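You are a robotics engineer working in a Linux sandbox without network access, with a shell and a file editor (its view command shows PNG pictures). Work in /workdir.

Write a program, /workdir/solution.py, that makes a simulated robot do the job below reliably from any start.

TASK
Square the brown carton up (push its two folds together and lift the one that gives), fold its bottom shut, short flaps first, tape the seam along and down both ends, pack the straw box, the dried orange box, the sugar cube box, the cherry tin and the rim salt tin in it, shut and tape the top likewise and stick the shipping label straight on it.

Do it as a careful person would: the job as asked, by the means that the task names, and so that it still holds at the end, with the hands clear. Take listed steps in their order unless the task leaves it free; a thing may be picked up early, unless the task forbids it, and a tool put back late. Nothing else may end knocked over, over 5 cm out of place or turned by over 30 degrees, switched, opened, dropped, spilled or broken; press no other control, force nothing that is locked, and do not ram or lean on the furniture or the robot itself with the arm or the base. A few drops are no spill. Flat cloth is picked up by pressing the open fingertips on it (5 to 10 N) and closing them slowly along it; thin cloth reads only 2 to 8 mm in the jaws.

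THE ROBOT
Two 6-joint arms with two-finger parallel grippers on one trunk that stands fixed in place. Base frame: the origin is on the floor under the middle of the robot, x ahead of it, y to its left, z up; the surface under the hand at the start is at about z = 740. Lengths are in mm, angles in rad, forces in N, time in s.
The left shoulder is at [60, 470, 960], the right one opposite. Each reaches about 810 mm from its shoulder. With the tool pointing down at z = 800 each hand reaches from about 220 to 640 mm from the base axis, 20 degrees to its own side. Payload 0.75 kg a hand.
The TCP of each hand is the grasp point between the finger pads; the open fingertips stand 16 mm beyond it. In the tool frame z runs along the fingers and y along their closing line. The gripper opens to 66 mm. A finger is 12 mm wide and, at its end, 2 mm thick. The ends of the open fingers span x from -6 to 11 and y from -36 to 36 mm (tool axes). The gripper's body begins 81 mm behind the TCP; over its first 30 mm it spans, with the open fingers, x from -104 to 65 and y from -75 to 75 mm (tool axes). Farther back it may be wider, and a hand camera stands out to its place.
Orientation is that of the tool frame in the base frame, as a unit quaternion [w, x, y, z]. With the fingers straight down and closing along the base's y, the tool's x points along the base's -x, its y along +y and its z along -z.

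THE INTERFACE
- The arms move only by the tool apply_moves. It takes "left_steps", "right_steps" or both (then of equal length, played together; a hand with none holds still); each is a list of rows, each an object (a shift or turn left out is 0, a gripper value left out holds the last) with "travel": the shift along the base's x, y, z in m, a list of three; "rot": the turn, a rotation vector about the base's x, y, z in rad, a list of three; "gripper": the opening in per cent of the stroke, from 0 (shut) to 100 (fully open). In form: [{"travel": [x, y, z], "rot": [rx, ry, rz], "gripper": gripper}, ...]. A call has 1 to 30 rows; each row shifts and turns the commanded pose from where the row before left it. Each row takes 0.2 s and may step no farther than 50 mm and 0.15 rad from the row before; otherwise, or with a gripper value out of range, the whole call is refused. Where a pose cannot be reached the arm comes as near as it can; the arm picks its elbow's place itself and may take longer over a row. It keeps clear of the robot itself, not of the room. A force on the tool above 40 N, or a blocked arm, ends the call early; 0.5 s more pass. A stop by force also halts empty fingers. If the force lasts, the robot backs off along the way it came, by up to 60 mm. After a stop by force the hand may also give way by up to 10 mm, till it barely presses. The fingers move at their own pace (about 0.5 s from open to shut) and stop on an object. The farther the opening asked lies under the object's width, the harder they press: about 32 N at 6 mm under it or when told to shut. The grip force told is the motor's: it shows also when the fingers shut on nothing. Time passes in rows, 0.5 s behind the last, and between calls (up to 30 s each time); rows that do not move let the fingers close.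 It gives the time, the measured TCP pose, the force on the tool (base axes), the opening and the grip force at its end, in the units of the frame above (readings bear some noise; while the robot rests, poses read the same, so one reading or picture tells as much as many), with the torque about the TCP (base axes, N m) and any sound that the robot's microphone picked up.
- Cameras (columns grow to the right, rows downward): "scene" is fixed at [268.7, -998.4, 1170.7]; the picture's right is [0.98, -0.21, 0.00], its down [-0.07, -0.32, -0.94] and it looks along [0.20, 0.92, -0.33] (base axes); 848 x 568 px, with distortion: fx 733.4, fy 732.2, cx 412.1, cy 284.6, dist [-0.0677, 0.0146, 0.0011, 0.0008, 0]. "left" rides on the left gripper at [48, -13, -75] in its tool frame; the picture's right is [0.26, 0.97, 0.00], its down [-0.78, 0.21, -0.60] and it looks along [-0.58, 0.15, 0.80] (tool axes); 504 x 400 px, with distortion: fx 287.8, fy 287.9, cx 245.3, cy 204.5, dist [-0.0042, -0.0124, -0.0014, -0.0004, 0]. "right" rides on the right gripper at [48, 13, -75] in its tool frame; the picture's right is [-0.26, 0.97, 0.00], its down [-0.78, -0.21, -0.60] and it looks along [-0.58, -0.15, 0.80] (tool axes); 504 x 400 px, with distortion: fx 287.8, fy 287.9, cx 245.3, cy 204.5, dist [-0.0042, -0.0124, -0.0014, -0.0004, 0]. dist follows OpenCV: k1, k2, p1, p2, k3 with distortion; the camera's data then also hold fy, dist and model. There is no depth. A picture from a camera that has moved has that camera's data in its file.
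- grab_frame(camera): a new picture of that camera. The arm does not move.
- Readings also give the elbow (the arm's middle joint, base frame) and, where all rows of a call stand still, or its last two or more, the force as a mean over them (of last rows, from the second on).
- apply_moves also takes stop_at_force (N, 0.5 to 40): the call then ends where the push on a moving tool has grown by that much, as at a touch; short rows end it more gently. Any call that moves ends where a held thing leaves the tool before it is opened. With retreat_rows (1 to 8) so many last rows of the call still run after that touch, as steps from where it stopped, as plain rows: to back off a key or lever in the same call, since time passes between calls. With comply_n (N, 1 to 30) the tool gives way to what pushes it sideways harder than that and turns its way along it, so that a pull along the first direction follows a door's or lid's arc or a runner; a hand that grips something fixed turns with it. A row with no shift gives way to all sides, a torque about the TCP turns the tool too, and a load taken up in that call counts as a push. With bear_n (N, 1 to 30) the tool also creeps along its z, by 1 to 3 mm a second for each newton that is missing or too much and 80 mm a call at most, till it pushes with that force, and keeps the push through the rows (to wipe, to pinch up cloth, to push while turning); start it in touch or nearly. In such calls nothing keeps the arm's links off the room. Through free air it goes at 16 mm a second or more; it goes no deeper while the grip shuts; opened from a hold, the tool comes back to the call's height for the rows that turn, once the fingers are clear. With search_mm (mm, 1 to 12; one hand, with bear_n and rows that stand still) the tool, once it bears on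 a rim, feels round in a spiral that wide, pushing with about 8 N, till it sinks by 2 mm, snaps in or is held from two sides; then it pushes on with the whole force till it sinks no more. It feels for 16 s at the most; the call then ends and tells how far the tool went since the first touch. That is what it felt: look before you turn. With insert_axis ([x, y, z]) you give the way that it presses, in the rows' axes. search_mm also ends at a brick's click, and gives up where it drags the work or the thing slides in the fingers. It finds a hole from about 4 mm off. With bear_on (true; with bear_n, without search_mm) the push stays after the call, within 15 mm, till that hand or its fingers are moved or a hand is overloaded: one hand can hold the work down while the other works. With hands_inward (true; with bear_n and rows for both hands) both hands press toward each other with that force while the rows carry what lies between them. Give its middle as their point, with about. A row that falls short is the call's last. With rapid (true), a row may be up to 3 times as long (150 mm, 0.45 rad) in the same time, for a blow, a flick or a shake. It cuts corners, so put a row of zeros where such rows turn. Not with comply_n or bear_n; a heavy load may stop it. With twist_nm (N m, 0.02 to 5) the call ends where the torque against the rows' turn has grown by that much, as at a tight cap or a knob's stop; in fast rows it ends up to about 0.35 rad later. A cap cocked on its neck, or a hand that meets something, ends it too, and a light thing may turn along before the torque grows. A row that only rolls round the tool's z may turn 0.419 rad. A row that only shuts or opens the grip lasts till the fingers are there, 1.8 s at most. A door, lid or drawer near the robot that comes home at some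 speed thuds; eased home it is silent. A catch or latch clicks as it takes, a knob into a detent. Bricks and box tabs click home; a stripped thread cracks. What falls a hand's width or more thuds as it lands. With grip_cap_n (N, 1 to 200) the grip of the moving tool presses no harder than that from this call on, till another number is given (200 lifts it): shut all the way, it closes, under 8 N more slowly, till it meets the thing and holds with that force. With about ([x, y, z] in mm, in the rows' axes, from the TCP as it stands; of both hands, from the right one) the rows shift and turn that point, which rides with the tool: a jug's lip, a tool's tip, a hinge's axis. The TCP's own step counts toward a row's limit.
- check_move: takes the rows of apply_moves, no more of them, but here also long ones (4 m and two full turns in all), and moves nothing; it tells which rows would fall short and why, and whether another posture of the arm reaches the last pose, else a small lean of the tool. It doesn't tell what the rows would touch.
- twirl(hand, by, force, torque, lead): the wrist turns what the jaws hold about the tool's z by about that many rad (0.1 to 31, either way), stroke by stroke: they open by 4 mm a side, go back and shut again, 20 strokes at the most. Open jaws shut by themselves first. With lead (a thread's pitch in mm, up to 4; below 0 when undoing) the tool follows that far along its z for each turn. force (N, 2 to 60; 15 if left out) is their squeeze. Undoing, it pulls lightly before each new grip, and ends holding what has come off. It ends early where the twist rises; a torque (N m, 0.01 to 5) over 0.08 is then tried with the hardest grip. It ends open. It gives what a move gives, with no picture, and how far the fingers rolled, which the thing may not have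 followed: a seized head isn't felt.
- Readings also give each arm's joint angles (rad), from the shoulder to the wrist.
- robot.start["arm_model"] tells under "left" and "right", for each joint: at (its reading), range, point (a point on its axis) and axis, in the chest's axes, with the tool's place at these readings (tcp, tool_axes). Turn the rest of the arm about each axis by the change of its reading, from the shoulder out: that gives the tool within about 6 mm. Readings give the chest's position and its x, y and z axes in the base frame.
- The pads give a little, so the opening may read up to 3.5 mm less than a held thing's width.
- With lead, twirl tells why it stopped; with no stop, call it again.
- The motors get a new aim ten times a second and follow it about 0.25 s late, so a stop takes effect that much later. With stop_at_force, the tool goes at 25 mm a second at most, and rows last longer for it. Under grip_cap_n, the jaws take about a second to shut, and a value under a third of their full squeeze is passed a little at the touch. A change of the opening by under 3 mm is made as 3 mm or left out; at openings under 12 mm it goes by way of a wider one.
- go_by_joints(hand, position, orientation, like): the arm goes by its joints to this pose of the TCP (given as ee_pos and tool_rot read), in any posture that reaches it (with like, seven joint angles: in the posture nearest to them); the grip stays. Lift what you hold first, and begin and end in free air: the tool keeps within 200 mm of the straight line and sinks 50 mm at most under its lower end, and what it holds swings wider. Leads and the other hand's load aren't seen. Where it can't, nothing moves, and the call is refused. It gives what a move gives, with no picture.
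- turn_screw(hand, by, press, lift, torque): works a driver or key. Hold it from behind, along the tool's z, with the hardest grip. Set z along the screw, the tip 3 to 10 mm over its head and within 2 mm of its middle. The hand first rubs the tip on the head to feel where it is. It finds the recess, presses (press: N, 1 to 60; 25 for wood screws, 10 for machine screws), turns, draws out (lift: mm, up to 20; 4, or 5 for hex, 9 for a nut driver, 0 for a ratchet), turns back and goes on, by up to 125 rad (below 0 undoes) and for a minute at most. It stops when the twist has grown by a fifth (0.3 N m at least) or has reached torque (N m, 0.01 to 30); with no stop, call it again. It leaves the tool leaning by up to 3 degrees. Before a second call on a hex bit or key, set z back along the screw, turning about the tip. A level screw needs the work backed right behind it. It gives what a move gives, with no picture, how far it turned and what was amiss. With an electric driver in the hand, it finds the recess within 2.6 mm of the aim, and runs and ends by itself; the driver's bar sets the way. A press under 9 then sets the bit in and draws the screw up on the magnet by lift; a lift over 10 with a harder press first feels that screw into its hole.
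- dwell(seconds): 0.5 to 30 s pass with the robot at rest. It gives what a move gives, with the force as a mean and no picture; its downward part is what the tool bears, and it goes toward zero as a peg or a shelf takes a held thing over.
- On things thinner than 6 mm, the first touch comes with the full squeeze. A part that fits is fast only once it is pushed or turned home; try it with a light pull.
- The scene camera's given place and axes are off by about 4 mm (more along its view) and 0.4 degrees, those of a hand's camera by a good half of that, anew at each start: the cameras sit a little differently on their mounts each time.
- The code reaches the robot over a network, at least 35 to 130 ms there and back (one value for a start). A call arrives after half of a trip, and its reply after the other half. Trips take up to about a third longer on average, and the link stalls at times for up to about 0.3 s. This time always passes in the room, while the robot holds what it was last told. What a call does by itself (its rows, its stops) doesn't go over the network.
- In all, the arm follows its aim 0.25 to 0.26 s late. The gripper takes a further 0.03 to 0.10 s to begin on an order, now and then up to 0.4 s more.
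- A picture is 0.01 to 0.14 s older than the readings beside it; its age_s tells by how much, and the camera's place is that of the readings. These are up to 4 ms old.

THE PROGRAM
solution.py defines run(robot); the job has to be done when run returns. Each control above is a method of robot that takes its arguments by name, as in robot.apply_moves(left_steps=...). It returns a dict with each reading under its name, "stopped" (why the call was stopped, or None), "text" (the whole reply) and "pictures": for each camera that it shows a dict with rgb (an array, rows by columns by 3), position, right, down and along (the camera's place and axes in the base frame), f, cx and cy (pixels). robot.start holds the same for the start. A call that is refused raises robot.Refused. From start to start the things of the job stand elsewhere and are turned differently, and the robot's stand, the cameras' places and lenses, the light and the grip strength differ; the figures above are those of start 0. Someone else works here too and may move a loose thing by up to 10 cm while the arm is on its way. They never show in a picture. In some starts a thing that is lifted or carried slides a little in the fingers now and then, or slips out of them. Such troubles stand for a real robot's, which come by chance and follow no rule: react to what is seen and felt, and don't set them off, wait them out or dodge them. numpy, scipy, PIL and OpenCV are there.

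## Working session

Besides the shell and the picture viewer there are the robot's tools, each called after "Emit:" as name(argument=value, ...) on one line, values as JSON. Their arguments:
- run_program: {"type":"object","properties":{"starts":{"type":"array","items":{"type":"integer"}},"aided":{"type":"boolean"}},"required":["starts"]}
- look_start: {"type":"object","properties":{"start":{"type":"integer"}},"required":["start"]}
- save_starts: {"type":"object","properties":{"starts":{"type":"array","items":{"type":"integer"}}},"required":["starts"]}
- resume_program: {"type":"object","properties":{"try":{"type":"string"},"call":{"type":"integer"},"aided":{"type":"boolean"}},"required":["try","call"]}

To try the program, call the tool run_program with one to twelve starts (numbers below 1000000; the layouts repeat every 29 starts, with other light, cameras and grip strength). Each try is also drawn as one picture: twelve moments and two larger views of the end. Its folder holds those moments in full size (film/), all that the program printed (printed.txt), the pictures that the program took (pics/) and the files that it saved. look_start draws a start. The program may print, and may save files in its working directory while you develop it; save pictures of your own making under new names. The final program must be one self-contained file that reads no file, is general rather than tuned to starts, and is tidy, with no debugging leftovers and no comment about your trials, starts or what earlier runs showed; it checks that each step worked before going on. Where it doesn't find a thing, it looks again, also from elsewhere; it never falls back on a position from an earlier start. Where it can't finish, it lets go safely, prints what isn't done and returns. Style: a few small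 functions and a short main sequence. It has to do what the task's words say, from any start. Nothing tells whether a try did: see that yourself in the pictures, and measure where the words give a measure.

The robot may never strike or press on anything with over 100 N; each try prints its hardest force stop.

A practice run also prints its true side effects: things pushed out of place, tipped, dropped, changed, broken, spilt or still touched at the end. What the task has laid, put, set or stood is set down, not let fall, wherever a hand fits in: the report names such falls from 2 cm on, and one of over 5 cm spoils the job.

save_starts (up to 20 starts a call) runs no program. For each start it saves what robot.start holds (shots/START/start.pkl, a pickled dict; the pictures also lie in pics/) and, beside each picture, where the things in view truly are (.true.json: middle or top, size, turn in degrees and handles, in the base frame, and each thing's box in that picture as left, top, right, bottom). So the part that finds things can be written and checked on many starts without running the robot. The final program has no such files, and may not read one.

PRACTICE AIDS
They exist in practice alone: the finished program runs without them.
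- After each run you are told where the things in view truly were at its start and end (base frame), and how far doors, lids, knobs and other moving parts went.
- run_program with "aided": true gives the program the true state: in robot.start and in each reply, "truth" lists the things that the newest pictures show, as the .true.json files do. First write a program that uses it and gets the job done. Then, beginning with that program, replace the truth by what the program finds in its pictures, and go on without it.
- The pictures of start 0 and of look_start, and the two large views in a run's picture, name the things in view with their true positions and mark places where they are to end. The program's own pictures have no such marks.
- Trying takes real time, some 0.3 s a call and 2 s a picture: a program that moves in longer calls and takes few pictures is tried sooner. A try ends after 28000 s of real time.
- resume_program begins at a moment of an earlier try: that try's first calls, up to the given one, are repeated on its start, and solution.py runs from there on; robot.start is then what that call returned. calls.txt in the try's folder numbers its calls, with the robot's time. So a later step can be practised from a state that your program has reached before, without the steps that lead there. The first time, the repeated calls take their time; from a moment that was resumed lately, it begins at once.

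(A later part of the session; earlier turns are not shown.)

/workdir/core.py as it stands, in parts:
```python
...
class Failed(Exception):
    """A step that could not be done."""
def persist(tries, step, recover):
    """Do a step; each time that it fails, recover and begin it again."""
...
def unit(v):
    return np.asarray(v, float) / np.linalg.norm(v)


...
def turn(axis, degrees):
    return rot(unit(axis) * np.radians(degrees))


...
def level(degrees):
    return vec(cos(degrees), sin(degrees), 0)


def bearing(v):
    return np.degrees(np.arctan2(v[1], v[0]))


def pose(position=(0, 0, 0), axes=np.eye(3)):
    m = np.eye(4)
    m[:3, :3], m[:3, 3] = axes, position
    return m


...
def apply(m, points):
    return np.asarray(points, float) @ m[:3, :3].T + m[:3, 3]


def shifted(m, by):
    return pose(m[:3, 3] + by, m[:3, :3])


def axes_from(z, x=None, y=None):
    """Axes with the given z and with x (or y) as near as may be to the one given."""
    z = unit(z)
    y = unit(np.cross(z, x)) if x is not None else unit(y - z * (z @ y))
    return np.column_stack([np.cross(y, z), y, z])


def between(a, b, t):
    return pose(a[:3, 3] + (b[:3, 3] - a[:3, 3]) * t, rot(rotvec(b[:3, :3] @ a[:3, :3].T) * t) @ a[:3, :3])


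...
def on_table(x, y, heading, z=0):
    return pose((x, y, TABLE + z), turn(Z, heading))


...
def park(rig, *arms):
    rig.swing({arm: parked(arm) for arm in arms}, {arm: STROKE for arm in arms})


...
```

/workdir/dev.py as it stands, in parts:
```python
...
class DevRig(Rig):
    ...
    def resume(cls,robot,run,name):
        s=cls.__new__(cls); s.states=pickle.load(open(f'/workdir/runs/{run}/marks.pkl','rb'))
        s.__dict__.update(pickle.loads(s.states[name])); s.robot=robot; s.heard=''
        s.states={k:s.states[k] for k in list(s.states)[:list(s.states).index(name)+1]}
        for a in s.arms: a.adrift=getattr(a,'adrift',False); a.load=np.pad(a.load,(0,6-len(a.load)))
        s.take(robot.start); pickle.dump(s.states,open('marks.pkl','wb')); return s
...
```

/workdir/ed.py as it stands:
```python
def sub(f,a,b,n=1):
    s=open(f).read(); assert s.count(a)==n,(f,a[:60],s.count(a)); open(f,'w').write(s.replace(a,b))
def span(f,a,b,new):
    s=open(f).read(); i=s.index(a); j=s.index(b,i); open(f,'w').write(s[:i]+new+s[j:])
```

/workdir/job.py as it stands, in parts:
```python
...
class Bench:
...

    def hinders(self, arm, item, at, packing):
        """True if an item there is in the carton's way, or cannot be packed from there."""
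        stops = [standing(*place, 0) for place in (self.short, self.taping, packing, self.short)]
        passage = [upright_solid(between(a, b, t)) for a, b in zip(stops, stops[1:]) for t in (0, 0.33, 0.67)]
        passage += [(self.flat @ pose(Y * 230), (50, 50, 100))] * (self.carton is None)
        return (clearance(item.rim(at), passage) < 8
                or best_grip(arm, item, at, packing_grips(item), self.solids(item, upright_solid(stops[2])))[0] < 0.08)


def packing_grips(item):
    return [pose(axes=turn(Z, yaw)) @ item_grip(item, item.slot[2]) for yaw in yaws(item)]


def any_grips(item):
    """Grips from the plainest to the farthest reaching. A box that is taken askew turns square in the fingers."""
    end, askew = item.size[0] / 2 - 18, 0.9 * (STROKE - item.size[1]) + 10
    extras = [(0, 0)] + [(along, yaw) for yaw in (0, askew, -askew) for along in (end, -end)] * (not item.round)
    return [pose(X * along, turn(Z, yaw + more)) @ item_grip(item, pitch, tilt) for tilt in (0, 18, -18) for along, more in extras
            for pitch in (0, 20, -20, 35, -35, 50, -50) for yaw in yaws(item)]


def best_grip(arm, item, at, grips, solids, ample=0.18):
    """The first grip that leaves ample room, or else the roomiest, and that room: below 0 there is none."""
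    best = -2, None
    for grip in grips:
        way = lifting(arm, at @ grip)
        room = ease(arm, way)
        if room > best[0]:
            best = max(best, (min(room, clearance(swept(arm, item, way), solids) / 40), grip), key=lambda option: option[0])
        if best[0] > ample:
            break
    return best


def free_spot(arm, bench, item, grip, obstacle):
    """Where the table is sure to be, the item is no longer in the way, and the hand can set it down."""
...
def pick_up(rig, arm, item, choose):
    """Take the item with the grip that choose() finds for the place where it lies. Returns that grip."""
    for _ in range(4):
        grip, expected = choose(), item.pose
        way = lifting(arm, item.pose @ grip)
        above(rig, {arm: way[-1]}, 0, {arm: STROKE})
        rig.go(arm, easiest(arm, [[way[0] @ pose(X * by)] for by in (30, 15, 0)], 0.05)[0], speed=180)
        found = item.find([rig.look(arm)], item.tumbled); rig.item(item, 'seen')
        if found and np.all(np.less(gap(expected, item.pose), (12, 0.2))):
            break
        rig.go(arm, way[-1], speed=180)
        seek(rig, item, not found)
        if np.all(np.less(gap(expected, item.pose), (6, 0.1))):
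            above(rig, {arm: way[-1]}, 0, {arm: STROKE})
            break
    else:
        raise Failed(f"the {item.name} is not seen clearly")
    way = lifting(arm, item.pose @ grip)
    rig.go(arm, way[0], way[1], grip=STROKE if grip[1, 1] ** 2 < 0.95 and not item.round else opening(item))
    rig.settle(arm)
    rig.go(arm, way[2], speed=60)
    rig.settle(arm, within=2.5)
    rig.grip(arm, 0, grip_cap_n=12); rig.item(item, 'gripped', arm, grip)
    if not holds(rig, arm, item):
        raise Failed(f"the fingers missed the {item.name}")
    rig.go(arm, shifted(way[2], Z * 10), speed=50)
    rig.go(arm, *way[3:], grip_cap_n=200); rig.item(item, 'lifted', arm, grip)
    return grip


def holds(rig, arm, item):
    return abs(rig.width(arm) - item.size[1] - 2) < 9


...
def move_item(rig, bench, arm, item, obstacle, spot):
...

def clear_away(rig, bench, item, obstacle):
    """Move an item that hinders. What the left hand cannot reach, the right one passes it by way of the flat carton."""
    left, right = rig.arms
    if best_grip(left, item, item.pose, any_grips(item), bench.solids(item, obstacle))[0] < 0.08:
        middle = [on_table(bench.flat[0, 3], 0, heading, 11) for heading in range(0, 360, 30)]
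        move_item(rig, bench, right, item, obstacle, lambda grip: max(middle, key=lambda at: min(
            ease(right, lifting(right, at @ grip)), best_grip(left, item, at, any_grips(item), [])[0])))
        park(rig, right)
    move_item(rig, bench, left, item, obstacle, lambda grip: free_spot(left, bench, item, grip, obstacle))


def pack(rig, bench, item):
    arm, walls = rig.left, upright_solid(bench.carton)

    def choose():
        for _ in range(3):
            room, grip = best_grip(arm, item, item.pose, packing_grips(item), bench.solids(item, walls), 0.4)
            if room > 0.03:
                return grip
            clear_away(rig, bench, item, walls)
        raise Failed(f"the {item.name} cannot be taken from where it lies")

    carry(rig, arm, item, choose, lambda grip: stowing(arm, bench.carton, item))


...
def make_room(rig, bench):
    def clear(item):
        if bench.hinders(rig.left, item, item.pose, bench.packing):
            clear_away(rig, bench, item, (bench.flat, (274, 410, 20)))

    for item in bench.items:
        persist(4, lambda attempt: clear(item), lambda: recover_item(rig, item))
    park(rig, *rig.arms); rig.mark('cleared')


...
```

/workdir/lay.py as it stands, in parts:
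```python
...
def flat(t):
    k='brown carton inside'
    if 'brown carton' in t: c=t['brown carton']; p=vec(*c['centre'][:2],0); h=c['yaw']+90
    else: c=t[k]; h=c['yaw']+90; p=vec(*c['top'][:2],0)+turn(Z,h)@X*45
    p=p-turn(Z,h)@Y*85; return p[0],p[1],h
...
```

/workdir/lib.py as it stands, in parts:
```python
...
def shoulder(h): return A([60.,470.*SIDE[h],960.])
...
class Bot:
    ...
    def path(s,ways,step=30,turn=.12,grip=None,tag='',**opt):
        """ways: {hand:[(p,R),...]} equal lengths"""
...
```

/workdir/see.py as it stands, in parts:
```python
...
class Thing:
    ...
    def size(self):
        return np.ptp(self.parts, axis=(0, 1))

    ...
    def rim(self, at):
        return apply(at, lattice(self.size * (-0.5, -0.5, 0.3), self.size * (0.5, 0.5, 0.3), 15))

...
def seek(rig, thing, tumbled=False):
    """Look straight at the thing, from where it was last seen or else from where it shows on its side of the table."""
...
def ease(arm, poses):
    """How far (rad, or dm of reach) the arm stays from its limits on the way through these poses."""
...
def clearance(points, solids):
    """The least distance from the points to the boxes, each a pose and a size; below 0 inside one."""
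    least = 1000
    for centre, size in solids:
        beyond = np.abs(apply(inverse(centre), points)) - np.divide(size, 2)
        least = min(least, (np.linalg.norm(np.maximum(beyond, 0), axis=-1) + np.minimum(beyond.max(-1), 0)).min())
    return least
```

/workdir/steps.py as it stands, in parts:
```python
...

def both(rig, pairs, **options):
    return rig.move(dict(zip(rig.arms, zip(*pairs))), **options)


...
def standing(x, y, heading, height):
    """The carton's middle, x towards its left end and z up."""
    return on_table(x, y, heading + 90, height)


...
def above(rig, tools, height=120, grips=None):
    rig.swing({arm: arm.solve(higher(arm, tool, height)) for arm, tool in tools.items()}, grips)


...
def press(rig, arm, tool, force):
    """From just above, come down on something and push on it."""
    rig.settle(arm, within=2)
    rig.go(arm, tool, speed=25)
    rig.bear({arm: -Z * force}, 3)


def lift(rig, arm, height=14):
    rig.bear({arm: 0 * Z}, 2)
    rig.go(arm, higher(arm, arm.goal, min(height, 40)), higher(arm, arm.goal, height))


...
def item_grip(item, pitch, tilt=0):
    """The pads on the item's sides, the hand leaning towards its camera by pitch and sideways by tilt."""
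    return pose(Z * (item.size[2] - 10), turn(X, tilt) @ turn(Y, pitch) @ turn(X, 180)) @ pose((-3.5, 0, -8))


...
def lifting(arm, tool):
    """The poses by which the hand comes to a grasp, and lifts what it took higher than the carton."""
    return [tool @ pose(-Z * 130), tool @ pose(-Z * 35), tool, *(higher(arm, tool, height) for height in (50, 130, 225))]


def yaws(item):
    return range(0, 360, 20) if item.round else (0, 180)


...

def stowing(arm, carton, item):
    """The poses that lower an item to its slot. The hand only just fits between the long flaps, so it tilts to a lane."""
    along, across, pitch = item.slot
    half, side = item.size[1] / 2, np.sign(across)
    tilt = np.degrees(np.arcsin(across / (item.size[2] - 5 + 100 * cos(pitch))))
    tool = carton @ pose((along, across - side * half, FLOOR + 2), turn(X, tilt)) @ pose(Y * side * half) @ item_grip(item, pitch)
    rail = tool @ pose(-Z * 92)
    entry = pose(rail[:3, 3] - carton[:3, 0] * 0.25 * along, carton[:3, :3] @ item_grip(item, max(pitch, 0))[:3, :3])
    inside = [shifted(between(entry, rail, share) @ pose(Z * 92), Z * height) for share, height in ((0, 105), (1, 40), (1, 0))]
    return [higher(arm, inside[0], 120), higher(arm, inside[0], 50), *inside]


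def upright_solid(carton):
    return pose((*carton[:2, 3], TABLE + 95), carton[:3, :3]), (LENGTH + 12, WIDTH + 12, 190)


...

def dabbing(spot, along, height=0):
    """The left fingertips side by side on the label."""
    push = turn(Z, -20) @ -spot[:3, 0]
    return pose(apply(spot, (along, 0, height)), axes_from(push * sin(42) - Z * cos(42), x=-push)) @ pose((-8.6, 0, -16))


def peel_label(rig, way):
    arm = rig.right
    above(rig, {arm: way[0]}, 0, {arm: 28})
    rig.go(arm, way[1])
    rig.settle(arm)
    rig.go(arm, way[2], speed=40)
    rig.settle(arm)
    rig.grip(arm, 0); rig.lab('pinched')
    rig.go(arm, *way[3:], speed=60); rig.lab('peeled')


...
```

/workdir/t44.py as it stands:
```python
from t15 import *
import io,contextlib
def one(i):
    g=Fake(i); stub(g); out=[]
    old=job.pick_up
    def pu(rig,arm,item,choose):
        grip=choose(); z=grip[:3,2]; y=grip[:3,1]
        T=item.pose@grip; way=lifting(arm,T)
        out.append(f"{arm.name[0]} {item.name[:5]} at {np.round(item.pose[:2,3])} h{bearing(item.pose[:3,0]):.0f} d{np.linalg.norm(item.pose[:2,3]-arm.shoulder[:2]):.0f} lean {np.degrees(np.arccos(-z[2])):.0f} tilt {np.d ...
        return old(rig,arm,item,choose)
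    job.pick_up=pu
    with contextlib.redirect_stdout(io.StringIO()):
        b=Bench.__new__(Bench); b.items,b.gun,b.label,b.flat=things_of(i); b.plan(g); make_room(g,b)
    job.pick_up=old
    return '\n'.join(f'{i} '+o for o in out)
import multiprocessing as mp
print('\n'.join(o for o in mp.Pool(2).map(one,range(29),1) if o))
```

```bash
cd /workdir; cat > /tmp/e.py <<'E'
from ed import *
sub('steps.py','''def stowing(arm, carton, item):''','''def draw_nearer(rig, arm, item):
    """Press on the top of an item that is too far off for a grip, and slide it till it is near and points at the shoulder."""
    top = apply(item.pose, Z * item.size[2])
    out = (top - arm.shoulder) * (1, 1, 0)
    swivel = np.clip((bearing(out) - bearing(item.pose[:3, 0]) + 90) % 180 - 90, -60, 60) * (not item.round)
    draw = np.clip(np.linalg.norm(out) - 640, 0, 60) * (1 - abs(swivel) / 60)
    way = [on_top(top - unit(out) * draw * t, level(bearing(out) + swivel * (t - 0.5)), 48) for t in np.linspace(0, 1, 7)]
    above(rig, {arm: way[0]}, 120, {arm: 30})
    rig.go(arm, shifted(way[0], Z * 14))
    press(rig, arm, way[0], 6); rig.item(item, 'pressed', arm)
    rig.go(arm, *way[1:], speed=80); rig.item(item, 'drawn', arm)
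    lift(rig, arm, 120)


def stowing(arm, carton, item):''')
sub('steps.py','''def both(rig, pairs, **options):''','''def on_top(contact, push, lean):
    """The fingertips side by side on a level face, leaning towards push."""
    return pose(contact, axes_from(push * sin(lean) - Z * cos(lean), x=-push)) @ pose((-8.6, 0, -16))


def both(rig, pairs, **options):''')
span('steps.py','''def dabbing(''','''def peel_label''','''def dabbing(spot, along, height=0):
    return on_top(apply(spot, (along, 0, height)), turn(Z, -20) @ -spot[:3, 0], 42)


''')
span('job.py','''def any_grips(item):''','''def best_grip''','''def any_grips(item):
    """Grips from the plainest to the farthest reaching: in the middle or at an end, then askew, then tilted."""
    end, askew = item.size[0] / 2 - 18, 0.9 * (STROKE - item.size[1]) + 10
    kinds = [(0, 0, 0)] + list(product((0, askew, -askew), (end, -end), [0])) * (not item.round)
    kinds += product([0], {0, end, -end} if not item.round else [0], (18, -18))
    return [pose(X * along, turn(Z, yaw + more)) @ item_grip(item, pitch, tilt) for more, along, tilt in kinds
            for pitch in (0, 20, -20, 35, -35, 50, -50) for yaw in yaws(item)]


''')
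span('job.py','''def clear_away(''','''def pack(''','''def clear_away(rig, bench, item, obstacle):
    """Move an item that hinders. What the left hand cannot grip it draws nearer, or the right one lays on the flat carton."""
    left, right = rig.arms

    def grips(arm):
        return best_grip(arm, item, item.pose, any_grips(item), bench.solids(item, obstacle))[0] > 0.08

    def on_carton(grip):
        return max((on_table(bench.flat[0, 3], 0, heading, 11) for heading in range(0, 360, 30)), key=lambda at: min(
            ease(right, lifting(right, at @ grip)), best_grip(left, item, at, any_grips(item), [])[0]))

    if not grips(left):
        if bench.carton is None and grips(right):
            move_item(rig, bench, right, item, obstacle, on_carton)
            park(rig, right)
        else:
            draw_nearer(rig, left, item)
            seek(rig, item); rig.item(item, 'seen')
    move_item(rig, bench, left, item, obstacle, lambda grip: free_spot(left, bench, item, grip, obstacle))


''')
sub('job.py','''grip_cap_n=200); rig.item(item, 'lifted', arm, grip)
''','''grip_cap_n=200); rig.item(item, 'lifted', arm, grip)
    if not holds(rig, arm, item):
        raise Failed(f"the {item.name} slipped from the fingers")
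''')
sub('job.py','''            clear_away(rig, bench, item, (bench.flat, (274, 410, 20)))

    for item in bench.items:
        persist(4,''','''            clear_away(rig, bench, item, (bench.flat, (274, 410, 20)))
            if clearance(item.rim(item.pose), bench.passage(bench.packing)) < 0:
                raise Failed(f"the {item.name} is still in the way")

    for item in bench.items:
        persist(5,''')
span('job.py','''    def hinders(''','''def packing_grips''','''    def passage(self, packing):
        """The room that the carton takes on its way."""
        stops = [standing(*place, 0) for place in (self.short, self.taping, packing, self.short)]
        passage = [upright_solid(between(a, b, t)) for a, b in zip(stops, stops[1:]) for t in (0, 0.33, 0.67)]
        return passage + [(self.flat @ pose(Y * 230), (50, 50, 100))] * (self.carton is None)

    def hinders(self, arm, item, at, packing):
        """True if an item there is in the carton's way, or cannot be packed from there."""
        solids = self.solids(item, upright_solid(standing(*packing, 0)))
        return clearance(item.rim(at), self.passage(packing)) < 8 or best_grip(arm, item, at, packing_grips(item), solids)[0] < 0.08


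''')
E
python3 /tmp/e.py; OMP_NUM_THREADS=1 python3 t44.py | grep -v "lean 0 tilt 0"; cat > solution.py <<'E'
import sys; sys.path.insert(0,'/workdir')
from gun import *
import job
def go(robot):
    rig=DevRig.resume(robot,'097_start67','bench'); b=rig.mem['bench']
    job.make_room(rig,b)
def run(robot):
    try: go(robot)
    except Failed as e: print('FAILED',e)
E
```

```text
multiprocessing.pool.RemoteTraceback: 
"""
Traceback (most recent call last):
  File "/workdir/t44.py", line 13, in one
    b=Bench.__new__(Bench); b.items,b.gun,b.label,b.flat=things_of(i); b.plan(g); make_room(g,b)
                                                                                  ~~~~~~~~~^^^^^
  File "/workdir/job.py", line 265, in make_room
    persist(5, lambda attempt: clear(item), lambda: recover_item(rig, item))
    ~~~~~~~^^^^^^^^^^^^^^^^^^^^^^^^^^^^^^^^^^^^^^^^^^^^^^^^^^^^^^^^^^^^^^^^^
  File "/workdir/t15.py", line 29, in <lambda>
    job.label_at=lat; job.shows_inside=ins; job.persist=lambda n,step,rec:step(0)
                                                                          ~~~~^^^
  File "/workdir/job.py", line 265, in <lambda>
    persist(5, lambda attempt: clear(item), lambda: recover_item(rig, item))
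                               ~~~~~^^^^^^
  File "/workdir/job.py", line 260, in clear
    clear_away(rig, bench, item, (bench.flat, (274, 410, 20)))
    ~~~~~~~~~~^^^^^^^^^^^^^^^^^^^^^^^^^^^^^^^^^^^^^^^^^^^^^^^^
  File "/workdir/job.py", line 234, in clear_away
    move_item(rig, bench, left, item, obstacle, lambda grip: free_spot(left, bench, item, grip, obstacle))
    ~~~~~~~~~^^^^^^^^^^^^^^^^^^^^^^^^^^^^^^^^^^^^^^^^^^^^^^^^^^^^^^^^^^^^^^^^^^^^^^^^^^^^^^^^^^^^^^^^^^^^^
  File "/workdir/job.py", line 206, in move_item
    carry(rig, arm, item, choose, way_for)
    ~~~~~^^^^^^^^^^^^^^^^^^^^^^^^^^^^^^^^^
  File "/workdir/job.py", line 179, in carry
    grip = pick_up(rig, arm, item, choose)
  File "/workdir/t44.py", line 7, in pu
    grip=choose(); z=grip[:3,2]; y=grip[:3,1]
  File "/workdir/job.py", line 198, in choose
    raise Failed(f"the {item.name} is out of reach")
core.Failed: the sugar cube box is out of reach
"""

The above exception was the direct cause of the following exception:

Traceback (most recent call last):
  File "/workdir/t44.py", line 17, in <module>
    print('\n'.join(o for o in mp.Pool(2).map(one,range(29),1) if o))
                               ~~~~~~~~~~~~~~^^^^^^^^^^^^^^^^^
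core.Failed: the sugar cube box is out of reach
```

```bash
cd /workdir && ls && wc -l core.py see.py steps.py job.py && cat solution.py && cat job.py
```

```text
__pycache__
cal1.py
cal2.py
cal3.py
cal4.py
cal5.py
cal6.py
cal_006_start0.pkl
cal_006_start3.pkl
cols.py
comp.py
core.py
core_085.py
core_090.py
core_091.py
core_093.py
core_094.py
core_097.py
core_old.py
crop.py
dev.py
ed.py
ex.py
fake.py
fe.py
ff.py
final.py
fing.py
g1.py
g2.py
gun.py
guns.pkl
head.txt
job.py
job_085.py
job_090.py
job_091.py
job_093.py
job_094.py
job_097.py
l1.py
l2.py
l3.py
l4.py
l5.py
labs.pkl
lay.py
lay2.py
ld.py
ld2.py
lib.py
merge.py
mont.py
o1.py
p1.py
p2.py
p3.py
p4.py
p5.py
p6.py
pics
pr.sh
runs
s1.py
s2.py
see.py
see_085.py
see_090.py
see_091.py
see_093.py
see_094.py
see_097.py
see_old.py
sheet.py
shots
solution.py
sq2.py
start0
steps.py
steps_085.py
steps_088.py
steps_090.py
steps_091.py
steps_093.py
steps_094.py
steps_097.py
steps_old.py
t1.py
t10.py
t11.py
t12.py
t13.py
t14.py
t15.py
t16.py
t17.py
t18.py
t19.py
t2.py
t20.py
t21.py
t22.py
t23.py
t24.py
t25.py
t26.py
t27.py
t28.py
t29.py
t3.py
t30.py
t31.py
t32.py
t33.py
t34.py
t35.py
t36.py
t37.py
t38.py
t39.py
t4.py
t40.py
t41.py
t42.py
t43.py
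t44.py
t5.py
t6.py
t7.py
t8.py
t9.py
tp.py
tr.sh
tt.py
tv.py
v
vis.py
vs.py
whole.py
  698 core.py
  293 see.py
  630 steps.py
  459 job.py
 2080 total
import sys; sys.path.insert(0,'/workdir')
from gun import *
import job
def go(robot):
    rig=DevRig.resume(robot,'097_start67','bench'); b=rig.mem['bench']
    job.make_room(rig,b)
def run(robot):
    try: go(robot)
    except Failed as e: print('FAILED',e)
from steps import *


# ---------------------------------------------------------------- sharing out the table

class Bench:
    """The things on the table, and the places where the carton has its short flaps folded, is taped and is packed."""

    def __init__(self, rig):
        self.flat, views = persist(3, lambda attempt: survey(rig), lambda: park(rig, *rig.arms))
        self.items, self.gun, self.label = all_items(), tape_gun(), shipping_label(self.flat)
        views += [look_at(rig, arm, *at) for arm, at in ((rig.left, (450, 380)), (rig.right, (500, -430)))]
        for thing in (*self.items, self.gun, self.label):
            if not thing.find(views[-2:]):
                thing.find(views)
            seek(rig, thing); rig.item(thing, 'seen')
        self.gun_home = self.gun.pose
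        self.plan(rig)

    def plan(self, rig):
        corners = [apply(self.flat, block(0 * Z, (274, 410, 0)))] + [apply(item.pose, item.parts[0]) for item in self.items]
        self.sure = cv2.convexHull(np.vstack(corners)[:, :2].astype(np.float32))
        self.packed, self.carton = [], None
        x = np.clip(410, self.flat[0, 3] - 60, self.flat[0, 3] + 40)
        self.short = max(((x, y, 3) for y in (-30, -10, 10)), key=lambda place: min(
            20, self.off_gun(place), self.hand_room(at_ends, stood(standing(*place, ON_FLAPS)))))
        self.plan_taping(rig.right)

        def bother(place):
            landing = end_over_end(standing(*self.taping, ON_FLAPS), standing(*place, ON_BOTTOM))[-1]
            return (-min(15, self.hand_room(at_sides, landing), 100 * ease(rig.right, [at_sides(landing)[1]])),
                    sum(self.hinders(rig.left, item, item.pose, place) for item in self.items))

        self.packing = min(((x + more, 470 - np.sqrt(reach ** 2 - (x + more - 60) ** 2), heading)
                            for reach in (565, 540) for more in (0, -20, 20, 40) for heading in (85, 75, 100)), key=bother)

    def off_gun(self, place):
        return clearance(apply(standing(*place, 30), lattice((-124, -89, 0), (124, 89, 0), 15)), self.gun.solids())

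    def hand_room(self, hands, carton):
        """How far the right hand stays from the gun while it takes hold of the carton or lets it go."""
        return clearance(np.vstack([hand_at(hands(carton, gap)[1], STROKE) for gap in (0, 25)]), self.gun.solids())

    def plan_taping(self, arm):
        """The hand has to get to the gun beside the carton, with it to both ends of the seam, and then to the empty carton."""
        hand = np.vstack([hand_at(tool, 46) for tool in tipping(arm, self.gun.pose)])

        def merit(place):
            carton = standing(*place, ON_FLAPS)
            strokes = [[taping(carton, gun_grip(pitch), *stage) for stage in ((-END, 9, 15), (0, -12, 32), (END + 12, -12, 55))]
                       for pitch in (41, 51)]
            return min(0.25, self.off_gun(place) / 80, clearance(hand, [upright_solid(carton)]) / 150,
                       *(ease(arm, stroke) for stroke in strokes),
                       1 if self.packed else self.hand_room(at_sides, end_over_end(carton, carton)[0]) / 120)

        self.taping = max(product(self.short[0] - vec(0, 20, 35), range(-70, 21, 10), (60, 63, 66, 69)), key=merit); print('taping', self.taping, merit(self.taping))

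    def solids(self, item, *more):
        """The table, and all else that a hand has to keep clear of while it takes this item."""
        others = [thing for thing in (*self.items, self.gun) if thing is not item and thing not in self.packed]
        return [(pose((500, 0, TABLE - 56)), (900, 2000, 100)), PLATFORM, *more,
                *(solid for thing in others for solid in thing.solids())]

    def passage(self, packing):
        """The room that the carton takes on its way."""
        stops = [standing(*place, 0) for place in (self.short, self.taping, packing, self.short)]
        passage = [upright_solid(between(a, b, t)) for a, b in zip(stops, stops[1:]) for t in (0, 0.33, 0.67)]
        return passage + [(self.flat @ pose(Y * 230), (50, 50, 100))] * (self.carton is None)

    def hinders(self, arm, item, at, packing):
        """True if an item there is in the carton's way, or cannot be packed from there."""
        solids = self.solids(item, upright_solid(standing(*packing, 0)))
        return clearance(item.rim(at), self.passage(packing)) < 8 or best_grip(arm, item, at, packing_grips(item), solids)[0] < 0.08


def packing_grips(item):
    return [pose(axes=turn(Z, yaw)) @ item_grip(item, item.slot[2]) for yaw in yaws(item)]


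def any_grips(item):
    """Grips from the plainest to the farthest reaching: in the middle or at an end, then askew, then tilted."""
    end, askew = item.size[0] / 2 - 18, 0.9 * (STROKE - item.size[1]) + 10
    kinds = [(0, 0, 0)] + list(product((0, askew, -askew), (end, -end), [0])) * (not item.round)
    kinds += product([0], {0, end, -end} if not item.round else [0], (18, -18))
    return [pose(X * along, turn(Z, yaw + more)) @ item_grip(item, pitch, tilt) for more, along, tilt in kinds
            for pitch in (0, 20, -20, 35, -35, 50, -50) for yaw in yaws(item)]


def best_grip(arm, item, at, grips, solids, ample=0.18):
    """The first grip that leaves ample room, or else the roomiest, and that room: below 0 there is none."""
    best = -2, None
    for grip in grips:
        way = lifting(arm, at @ grip)
        room = ease(arm, way)
        if room > best[0]:
            best = max(best, (min(room, clearance(swept(arm, item, way), solids) / 40), grip), key=lambda option: option[0])
        if best[0] > ample:
            break
    return best


def free_spot(arm, bench, item, grip, obstacle):
    """Where the table is sure to be, the item is no longer in the way, and the hand can set it down."""
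    solids = bench.solids(item, (obstacle[0], np.add(obstacle[1], (20, 20, 0))))
    spots = sorted(((x, y) for x in range(240, 660, 20) for y in range(100, 600, 20)
                    if cv2.pointPolygonTest(bench.sure, (x, y), True) > item.size[1] / 4),
                   key=lambda spot: np.hypot(spot[0] - bench.flat[0, 3], spot[1] - 300))
    for margin in (25, 12):
        for at in (on_table(*spot, heading) for spot in spots for heading in range(0, 360, 30)):
            if (clearance(item.rim(at), solids[1:]) > margin and best_grip(arm, item, at, [grip], solids)[0] > 0.1
                    and not bench.hinders(arm, item, at, bench.packing)):
                return at
    raise Failed(f"there is no room for the {item.name}")


# ---------------------------------------------------------------- moving the items

def withdraw(rig, *arms):
    """Let go, lift the hands straight off and park them."""
    for arm in arms:
        rig.resync(arm)
        with suppress(Failed):
            rig.grip(arm, min(STROKE, rig.width(arm) + 14), grip_cap_n=200)
            rig.go(arm, *(higher(arm, arm.goal, max(0, 1010 - arm.goal[2, 3]) * share) for share in (0.3, 1)))
    park(rig, *arms)


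def pick_up(rig, arm, item, choose):
    """Take the item with the grip that choose() finds for the place where it lies. Returns that grip."""
    for _ in range(4):
        grip, expected = choose(), item.pose
        way = lifting(arm, item.pose @ grip)
        above(rig, {arm: way[-1]}, 0, {arm: STROKE})
        rig.go(arm, easiest(arm, [[way[0] @ pose(X * by)] for by in (30, 15, 0)], 0.05)[0], speed=180)
        found = item.find([rig.look(arm)], item.tumbled); rig.item(item, 'seen')
        if found and np.all(np.less(gap(expected, item.pose), (12, 0.2))):
            break
        rig.go(arm, way[-1], speed=180)
        seek(rig, item, not found)
        if np.all(np.less(gap(expected, item.pose), (6, 0.1))):
            above(rig, {arm: way[-1]}, 0, {arm: STROKE})
            break
    else:
        raise Failed(f"the {item.name} is not seen clearly")
    way = lifting(arm, item.pose @ grip)
    rig.go(arm, way[0], way[1], grip=STROKE if grip[1, 1] ** 2 < 0.95 and not item.round else opening(item))
    rig.settle(arm)
    rig.go(arm, way[2], speed=60)
    rig.settle(arm, within=2.5)
    rig.grip(arm, 0, grip_cap_n=12); rig.item(item, 'gripped', arm, grip)
    if not holds(rig, arm, item):
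        raise Failed(f"the fingers missed the {item.name}")
    rig.go(arm, shifted(way[2], Z * 10), speed=50)
    rig.go(arm, *way[3:], grip_cap_n=200); rig.item(item, 'lifted', arm, grip)
    if not holds(rig, arm, item):
        raise Failed(f"the {item.name} slipped from the fingers")
    return grip


def holds(rig, arm, item):
    return abs(rig.width(arm) - item.size[1] - 2) < 9


def set_down(rig, arm, item, way):
    """Follow the way to its end, or till the item meets the ground a little sooner, let go there and come back."""
    above(rig, {arm: way[0]}, 0)
    rig.go(arm, way[1])
    rig.settle(arm, within=2)
    rig.go(arm, *way[2:-1], speed=90)
    rig.settle(arm); rig.item(item, 'over', arm)
    with suppress(Failed):
        rig.go(arm, way[-1], speed=50); rig.item(item, 'down', arm)
    rig.grip(arm, rig.width(arm) + 14)
    rig.go(arm, *way[-2::-1]); rig.item(item, 'left', arm)


def carry(rig, arm, item, choose, way_for):
    """Pick the item up and set it down by the way that suits its grip. If that fails, it goes back where it was."""
    grip = pick_up(rig, arm, item, choose)
    try:
        set_down(rig, arm, item, way_for(grip))
    except Failed:
        if holds(rig, arm, item):
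            rig.go(arm, higher(arm, arm.goal, max(0, 990 - arm.goal[2, 3])))
            set_down(rig, arm, item, lowering(arm, item.pose @ grip))
        raise


def lowering(arm, tool):
    way = lifting(arm, shifted(tool, Z))
    return [way[-1], *way[:3]]


def move_item(rig, bench, arm, item, obstacle, spot):
    def choose():
        room, grip = best_grip(arm, item, item.pose, any_grips(item), bench.solids(item, obstacle))
        if room < 0.02:
            raise Failed(f"the {item.name} is out of reach")
        return grip

    def way_for(grip):
        targets.append(spot(grip))
        return lowering(arm, targets[0] @ grip)

    targets = []
    carry(rig, arm, item, choose, way_for)
    item.pose, item.floor = targets[0], targets[0][2, 3] - TABLE
    seek(rig, item)


def recover_item(rig, item):
    withdraw(rig, *rig.arms)
    seek(rig, item, True); rig.item(item, 'seen'); print(item.size)


def clear_away(rig, bench, item, obstacle):
    """Move an item that hinders. What the left hand cannot grip it draws nearer, or the right one lays on the flat carton."""
    left, right = rig.arms

    def grips(arm):
        return best_grip(arm, item, item.pose, any_grips(item), bench.solids(item, obstacle))[0] > 0.08

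    def on_carton(grip):
        return max((on_table(bench.flat[0, 3], 0, heading, 11) for heading in range(0, 360, 30)), key=lambda at: min(
            ease(right, lifting(right, at @ grip)), best_grip(left, item, at, any_grips(item), [])[0]))

    if not grips(left):
        if bench.carton is None and grips(right):
            move_item(rig, bench, right, item, obstacle, on_carton)
            park(rig, right)
        else:
            draw_nearer(rig, left, item)
            seek(rig, item); rig.item(item, 'seen')
    move_item(rig, bench, left, item, obstacle, lambda grip: free_spot(left, bench, item, grip, obstacle))


def pack(rig, bench, item):
    arm, walls = rig.left, upright_solid(bench.carton)

    def choose():
        for _ in range(3):
            room, grip = best_grip(arm, item, item.pose, packing_grips(item), bench.solids(item, walls), 0.4)
            if room > 0.03:
                return grip
            clear_away(rig, bench, item, walls)
        raise Failed(f"the {item.name} cannot be taken from where it lies")

    carry(rig, arm, item, choose, lambda grip: stowing(arm, bench.carton, item))


# ---------------------------------------------------------------- the job

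def retry(rig, step, tries=3):
    return persist(tries, step, lambda: withdraw(rig, *rig.arms))


def make_room(rig, bench):
    def clear(item):
        if bench.hinders(rig.left, item, item.pose, bench.packing):
            clear_away(rig, bench, item, (bench.flat, (274, 410, 20)))
            if clearance(item.rim(item.pose), bench.passage(bench.packing)) < 0:
                raise Failed(f"the {item.name} is still in the way")

    for item in bench.items:
        persist(5, lambda attempt: clear(item), lambda: recover_item(rig, item))
    park(rig, *rig.arms); rig.mark('cleared')


def erect(rig, bench):
    def find(*squares):
        bench.carton, square, _ = locate(rig, bench.carton, squares=squares); rig.where(bench.carton, square)
        return square

    def square(attempt):
        angle = find(2, 40, 65, 92)
        for _ in range(3):
            if angle < 80:
                bench.carton = open_further(rig, bench.carton, angle if angle > 12 else 2, attempt, bench.gun)
                angle = find(42, 65, 2) if angle < 20 else find(92, 65, 40)
        if angle < 80:
            raise Failed("the carton did not stay square")

    def stand(attempt):
        if attempt:
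            square(attempt)
        if clearance(hand_at(at_ends(bench.carton, 22)[1], STROKE), bench.label.solids()) < 25:
            nudge(rig, bench.carton, 70)
            bench.carton = bench.carton @ pose(X * 70)
            find(92)
        goal = standing(*bench.short, ON_FLAPS)
        stand_up(rig, bench.carton, goal)
        bench.carton = locate(rig, goal)[0]; rig.where(bench.carton)

    bench.carton = bench.flat @ pose(Y * (LENGTH + WIDTH) / 2) @ lying(2)
    retry(rig, square, 8); rig.mark('square')
    retry(rig, stand); rig.mark('stood')


def bring(rig, bench, place, upper):
    """Find the standing carton and slide it to this place. Returns the state of its upper flaps."""
    goal = standing(*place, bench.carton[2, 3] - TABLE)
    for _ in range(4):
        bench.carton, square, upper = locate(rig, bench.carton, upper); rig.where(bench.carton, square, upper)
        if np.all(np.less(gap(bench.carton, goal), (15, 0.1))) or any(upper[::2]):
            return upper
        swivel(rig, bench.carton, goal)
        bench.carton = goal
    raise Failed("the carton could not be slid into place")


def return_gun(rig, gun, home):
    """Lay the gun down at its home. If it has slipped from the hand elsewhere, take it up again for that."""
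    def astray():
        seek(rig, gun); rig.item(gun, 'seen')
        return np.any(np.greater(gap(gun.pose, home), (28, 0.42)))

    if not has_gun(rig):
        withdraw(rig, rig.right)
        if not astray():
            return
        take_gun(rig, gun)
    put_gun_back(rig, home)
    gun.pose = home
    if astray():
        raise Failed("the tape gun is not back in its place")


def tape(rig, bench, rips):
    """Tape the seam that the left hand holds shut. The gun goes back to its place whatever comes of it."""
    def fetch(attempt):
        take_gun(rig, bench.gun)
        grip = gun_in_hand(rig); print('in hand', rig.dbg); rig.mem['grip'] = grip; rig.mark('gun')
        return grip

    def put_back():
        persist(4, lambda attempt: return_gun(rig, bench.gun, bench.gun_home), lambda: rig.resync(rig.right))

    seek(rig, bench.gun); rig.item(bench.gun, 'seen')
    distance, angle = gap(bench.gun.pose, bench.gun_home)
    bench.gun_home = between(bench.gun.pose, bench.gun_home, 1 / max(1, distance / 25, angle / 0.3))
    try:
        tape_seam(rig, bench.carton, persist(3, fetch, put_back), rips)
    finally:
        put_back()


def close_end(rig, bench):
    def short_flaps(attempt):
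        bring(rig, bench, bench.short, OPEN)
        fold_short_flaps(rig, bench.carton); rig.mark('short')
        if not all(bring(rig, bench, bench.taping, SHORT_SHUT)[1::2]):
            raise Failed("a short flap did not stay folded")

    def seam(attempt):
        if np.any(np.less(rips, ENOUGH_RIPS)):
            flaps = bring(rig, bench, bench.taping, FLAP_STATES[-2]) if attempt else SHORT_SHUT
            fold_long_flaps(rig, bench.carton, flaps); rig.mark('long')
            check_shut([rig.right])
            tape(rig, bench, rips)
            lift(rig, rig.left, 100)
        check_shut(rig.arms)

    def check_shut(arms):
        bench.carton, square, flaps = locate(rig, bench.carton, SHUT, arms); rig.where(bench.carton, square, flaps)
        if flaps != SHUT:
            raise Failed("a long flap did not stay shut")

    rips = [0, 0, 0]
    bench.plan_taping(rig.right)
    retry(rig, short_flaps); rig.mark('swivelled')
    retry(rig, seam); rig.mark('taped')


def turn_upright(rig, bench):
    def turn_over(attempt):
        if attempt:
            bench.carton = locate(rig, bench.carton, SHUT)[0]
        goal = standing(*bench.packing, ON_BOTTOM)
        roll_over(rig, at_sides, end_over_end(bench.carton, goal), Y); rig.mark('flipped')
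        bench.carton = locate(rig, goal)[0]

    retry(rig, turn_over)
    retry(rig, lambda attempt: bring(rig, bench, bench.packing, OPEN))
    park(rig, rig.right); rig.mark('upright')


def fill(rig, bench):
    def stow(item, attempt):
        if attempt:
            bring(rig, bench, bench.packing, OPEN)
            park(rig, rig.right)
            if shows_inside(rig, bench.carton, item):
                return
            seek(rig, item, True); rig.item(item, 'seen'); print(item.size)
        pack(rig, bench, item)
        if not shows_inside(rig, bench.carton, item):
            raise Failed(f"the {item.name} is not in the carton")

    for item in bench.items:
        retry(rig, lambda attempt: stow(item, attempt), 5)
        bench.packed.append(item)
    rig.mark('filled')


def stick_label(rig, bench):
    left, right = rig.arms
    closed = bench.carton, (LENGTH + 2 * BOARD, WIDTH + 2 * BOARD, 2 * ON_BOTTOM)

    def merit(askew, pitch, along):
        spot = label_spot(bench.carton, along)
        taking, leaving = peeling(right, bench.label.pose, askew, pitch), laying(right, spot, label_grip(askew, STEEP))
        hand = np.vstack([hand_at(tool, 28) for tool in taking])
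        return min(0.22, ease(right, taking), ease(right, leaving), ease(left, [dabbing(spot, -44)]),
                   clearance(apply(leaving[-4], HAND_BODY), [closed]) / 50,
                   clearance(hand, bench.gun.solids()) / 90, (clearance(hand, [PLATFORM]) + 6) / 50)

    def take(attempt):
        seek(rig, bench.label); rig.item(bench.label, 'seen')
        choices = product((-15, -30, -8, -22, 0, -45), (20, 30), (25, 10, 45))
        askew, pitch, along = max((choice for choice in choices if choice[:2] not in tried), key=lambda choice: merit(*choice)); print('askew', askew, pitch, along, merit(askew, pitch, along))
        tried.append((askew, pitch))
        peel_label(rig, peeling(right, bench.label.pose, askew, pitch))
        grip = label_grip(askew, STEEP)
        hover = laying(right, label_spot(bench.carton, along), grip)[0]
        above(rig, {right: hover}, 100)
        rig.go(right, hover); rig.lab('hover')
        return along, inverse(label_at(rig, right.tool @ inverse(grip), PINCH, DROOP)) @ right.tool

    tried = []
    park(rig, left)
    along, grip = retry(rig, take)
    lay_label(rig, label_spot(bench.carton, along), grip)
    spot = label_spot(locate(rig, bench.carton, SHUT)[0], along)
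    shift, askew = gap(label_at(rig, spot, 0 * Z, 0), spot); print('label off by', shift, np.degrees(askew)); rig.lab('end'); rig.angles()
    if askew > 0.14:
        raise Failed("the shipping label lies askew")


JOB = [("clearing the carton's way", make_room),
       ("squaring the carton up", erect),
       ("shutting and taping the bottom", close_end),
       ("turning the carton upright", turn_upright),
       ("packing the five things", fill),
       ("shutting and taping the top", close_end),
       ("sticking the label on", stick_label)]


def run(robot):
    rig, to_do = Rig(robot), list(JOB)
    try:
        bench = Bench(rig); rig.mem['bench'] = bench; rig.mark('bench')
        while to_do:
            to_do[0][1](rig, bench)
            to_do.pop(0)
        print("The carton is packed, taped and labelled.")
    except Failed as trouble:
        print(f"Stopped, as {trouble}. Not done: {'; '.join(name for name, _ in to_do)}."); rig.snap()
    with suppress(Failed):
        withdraw(rig, *rig.arms)
```

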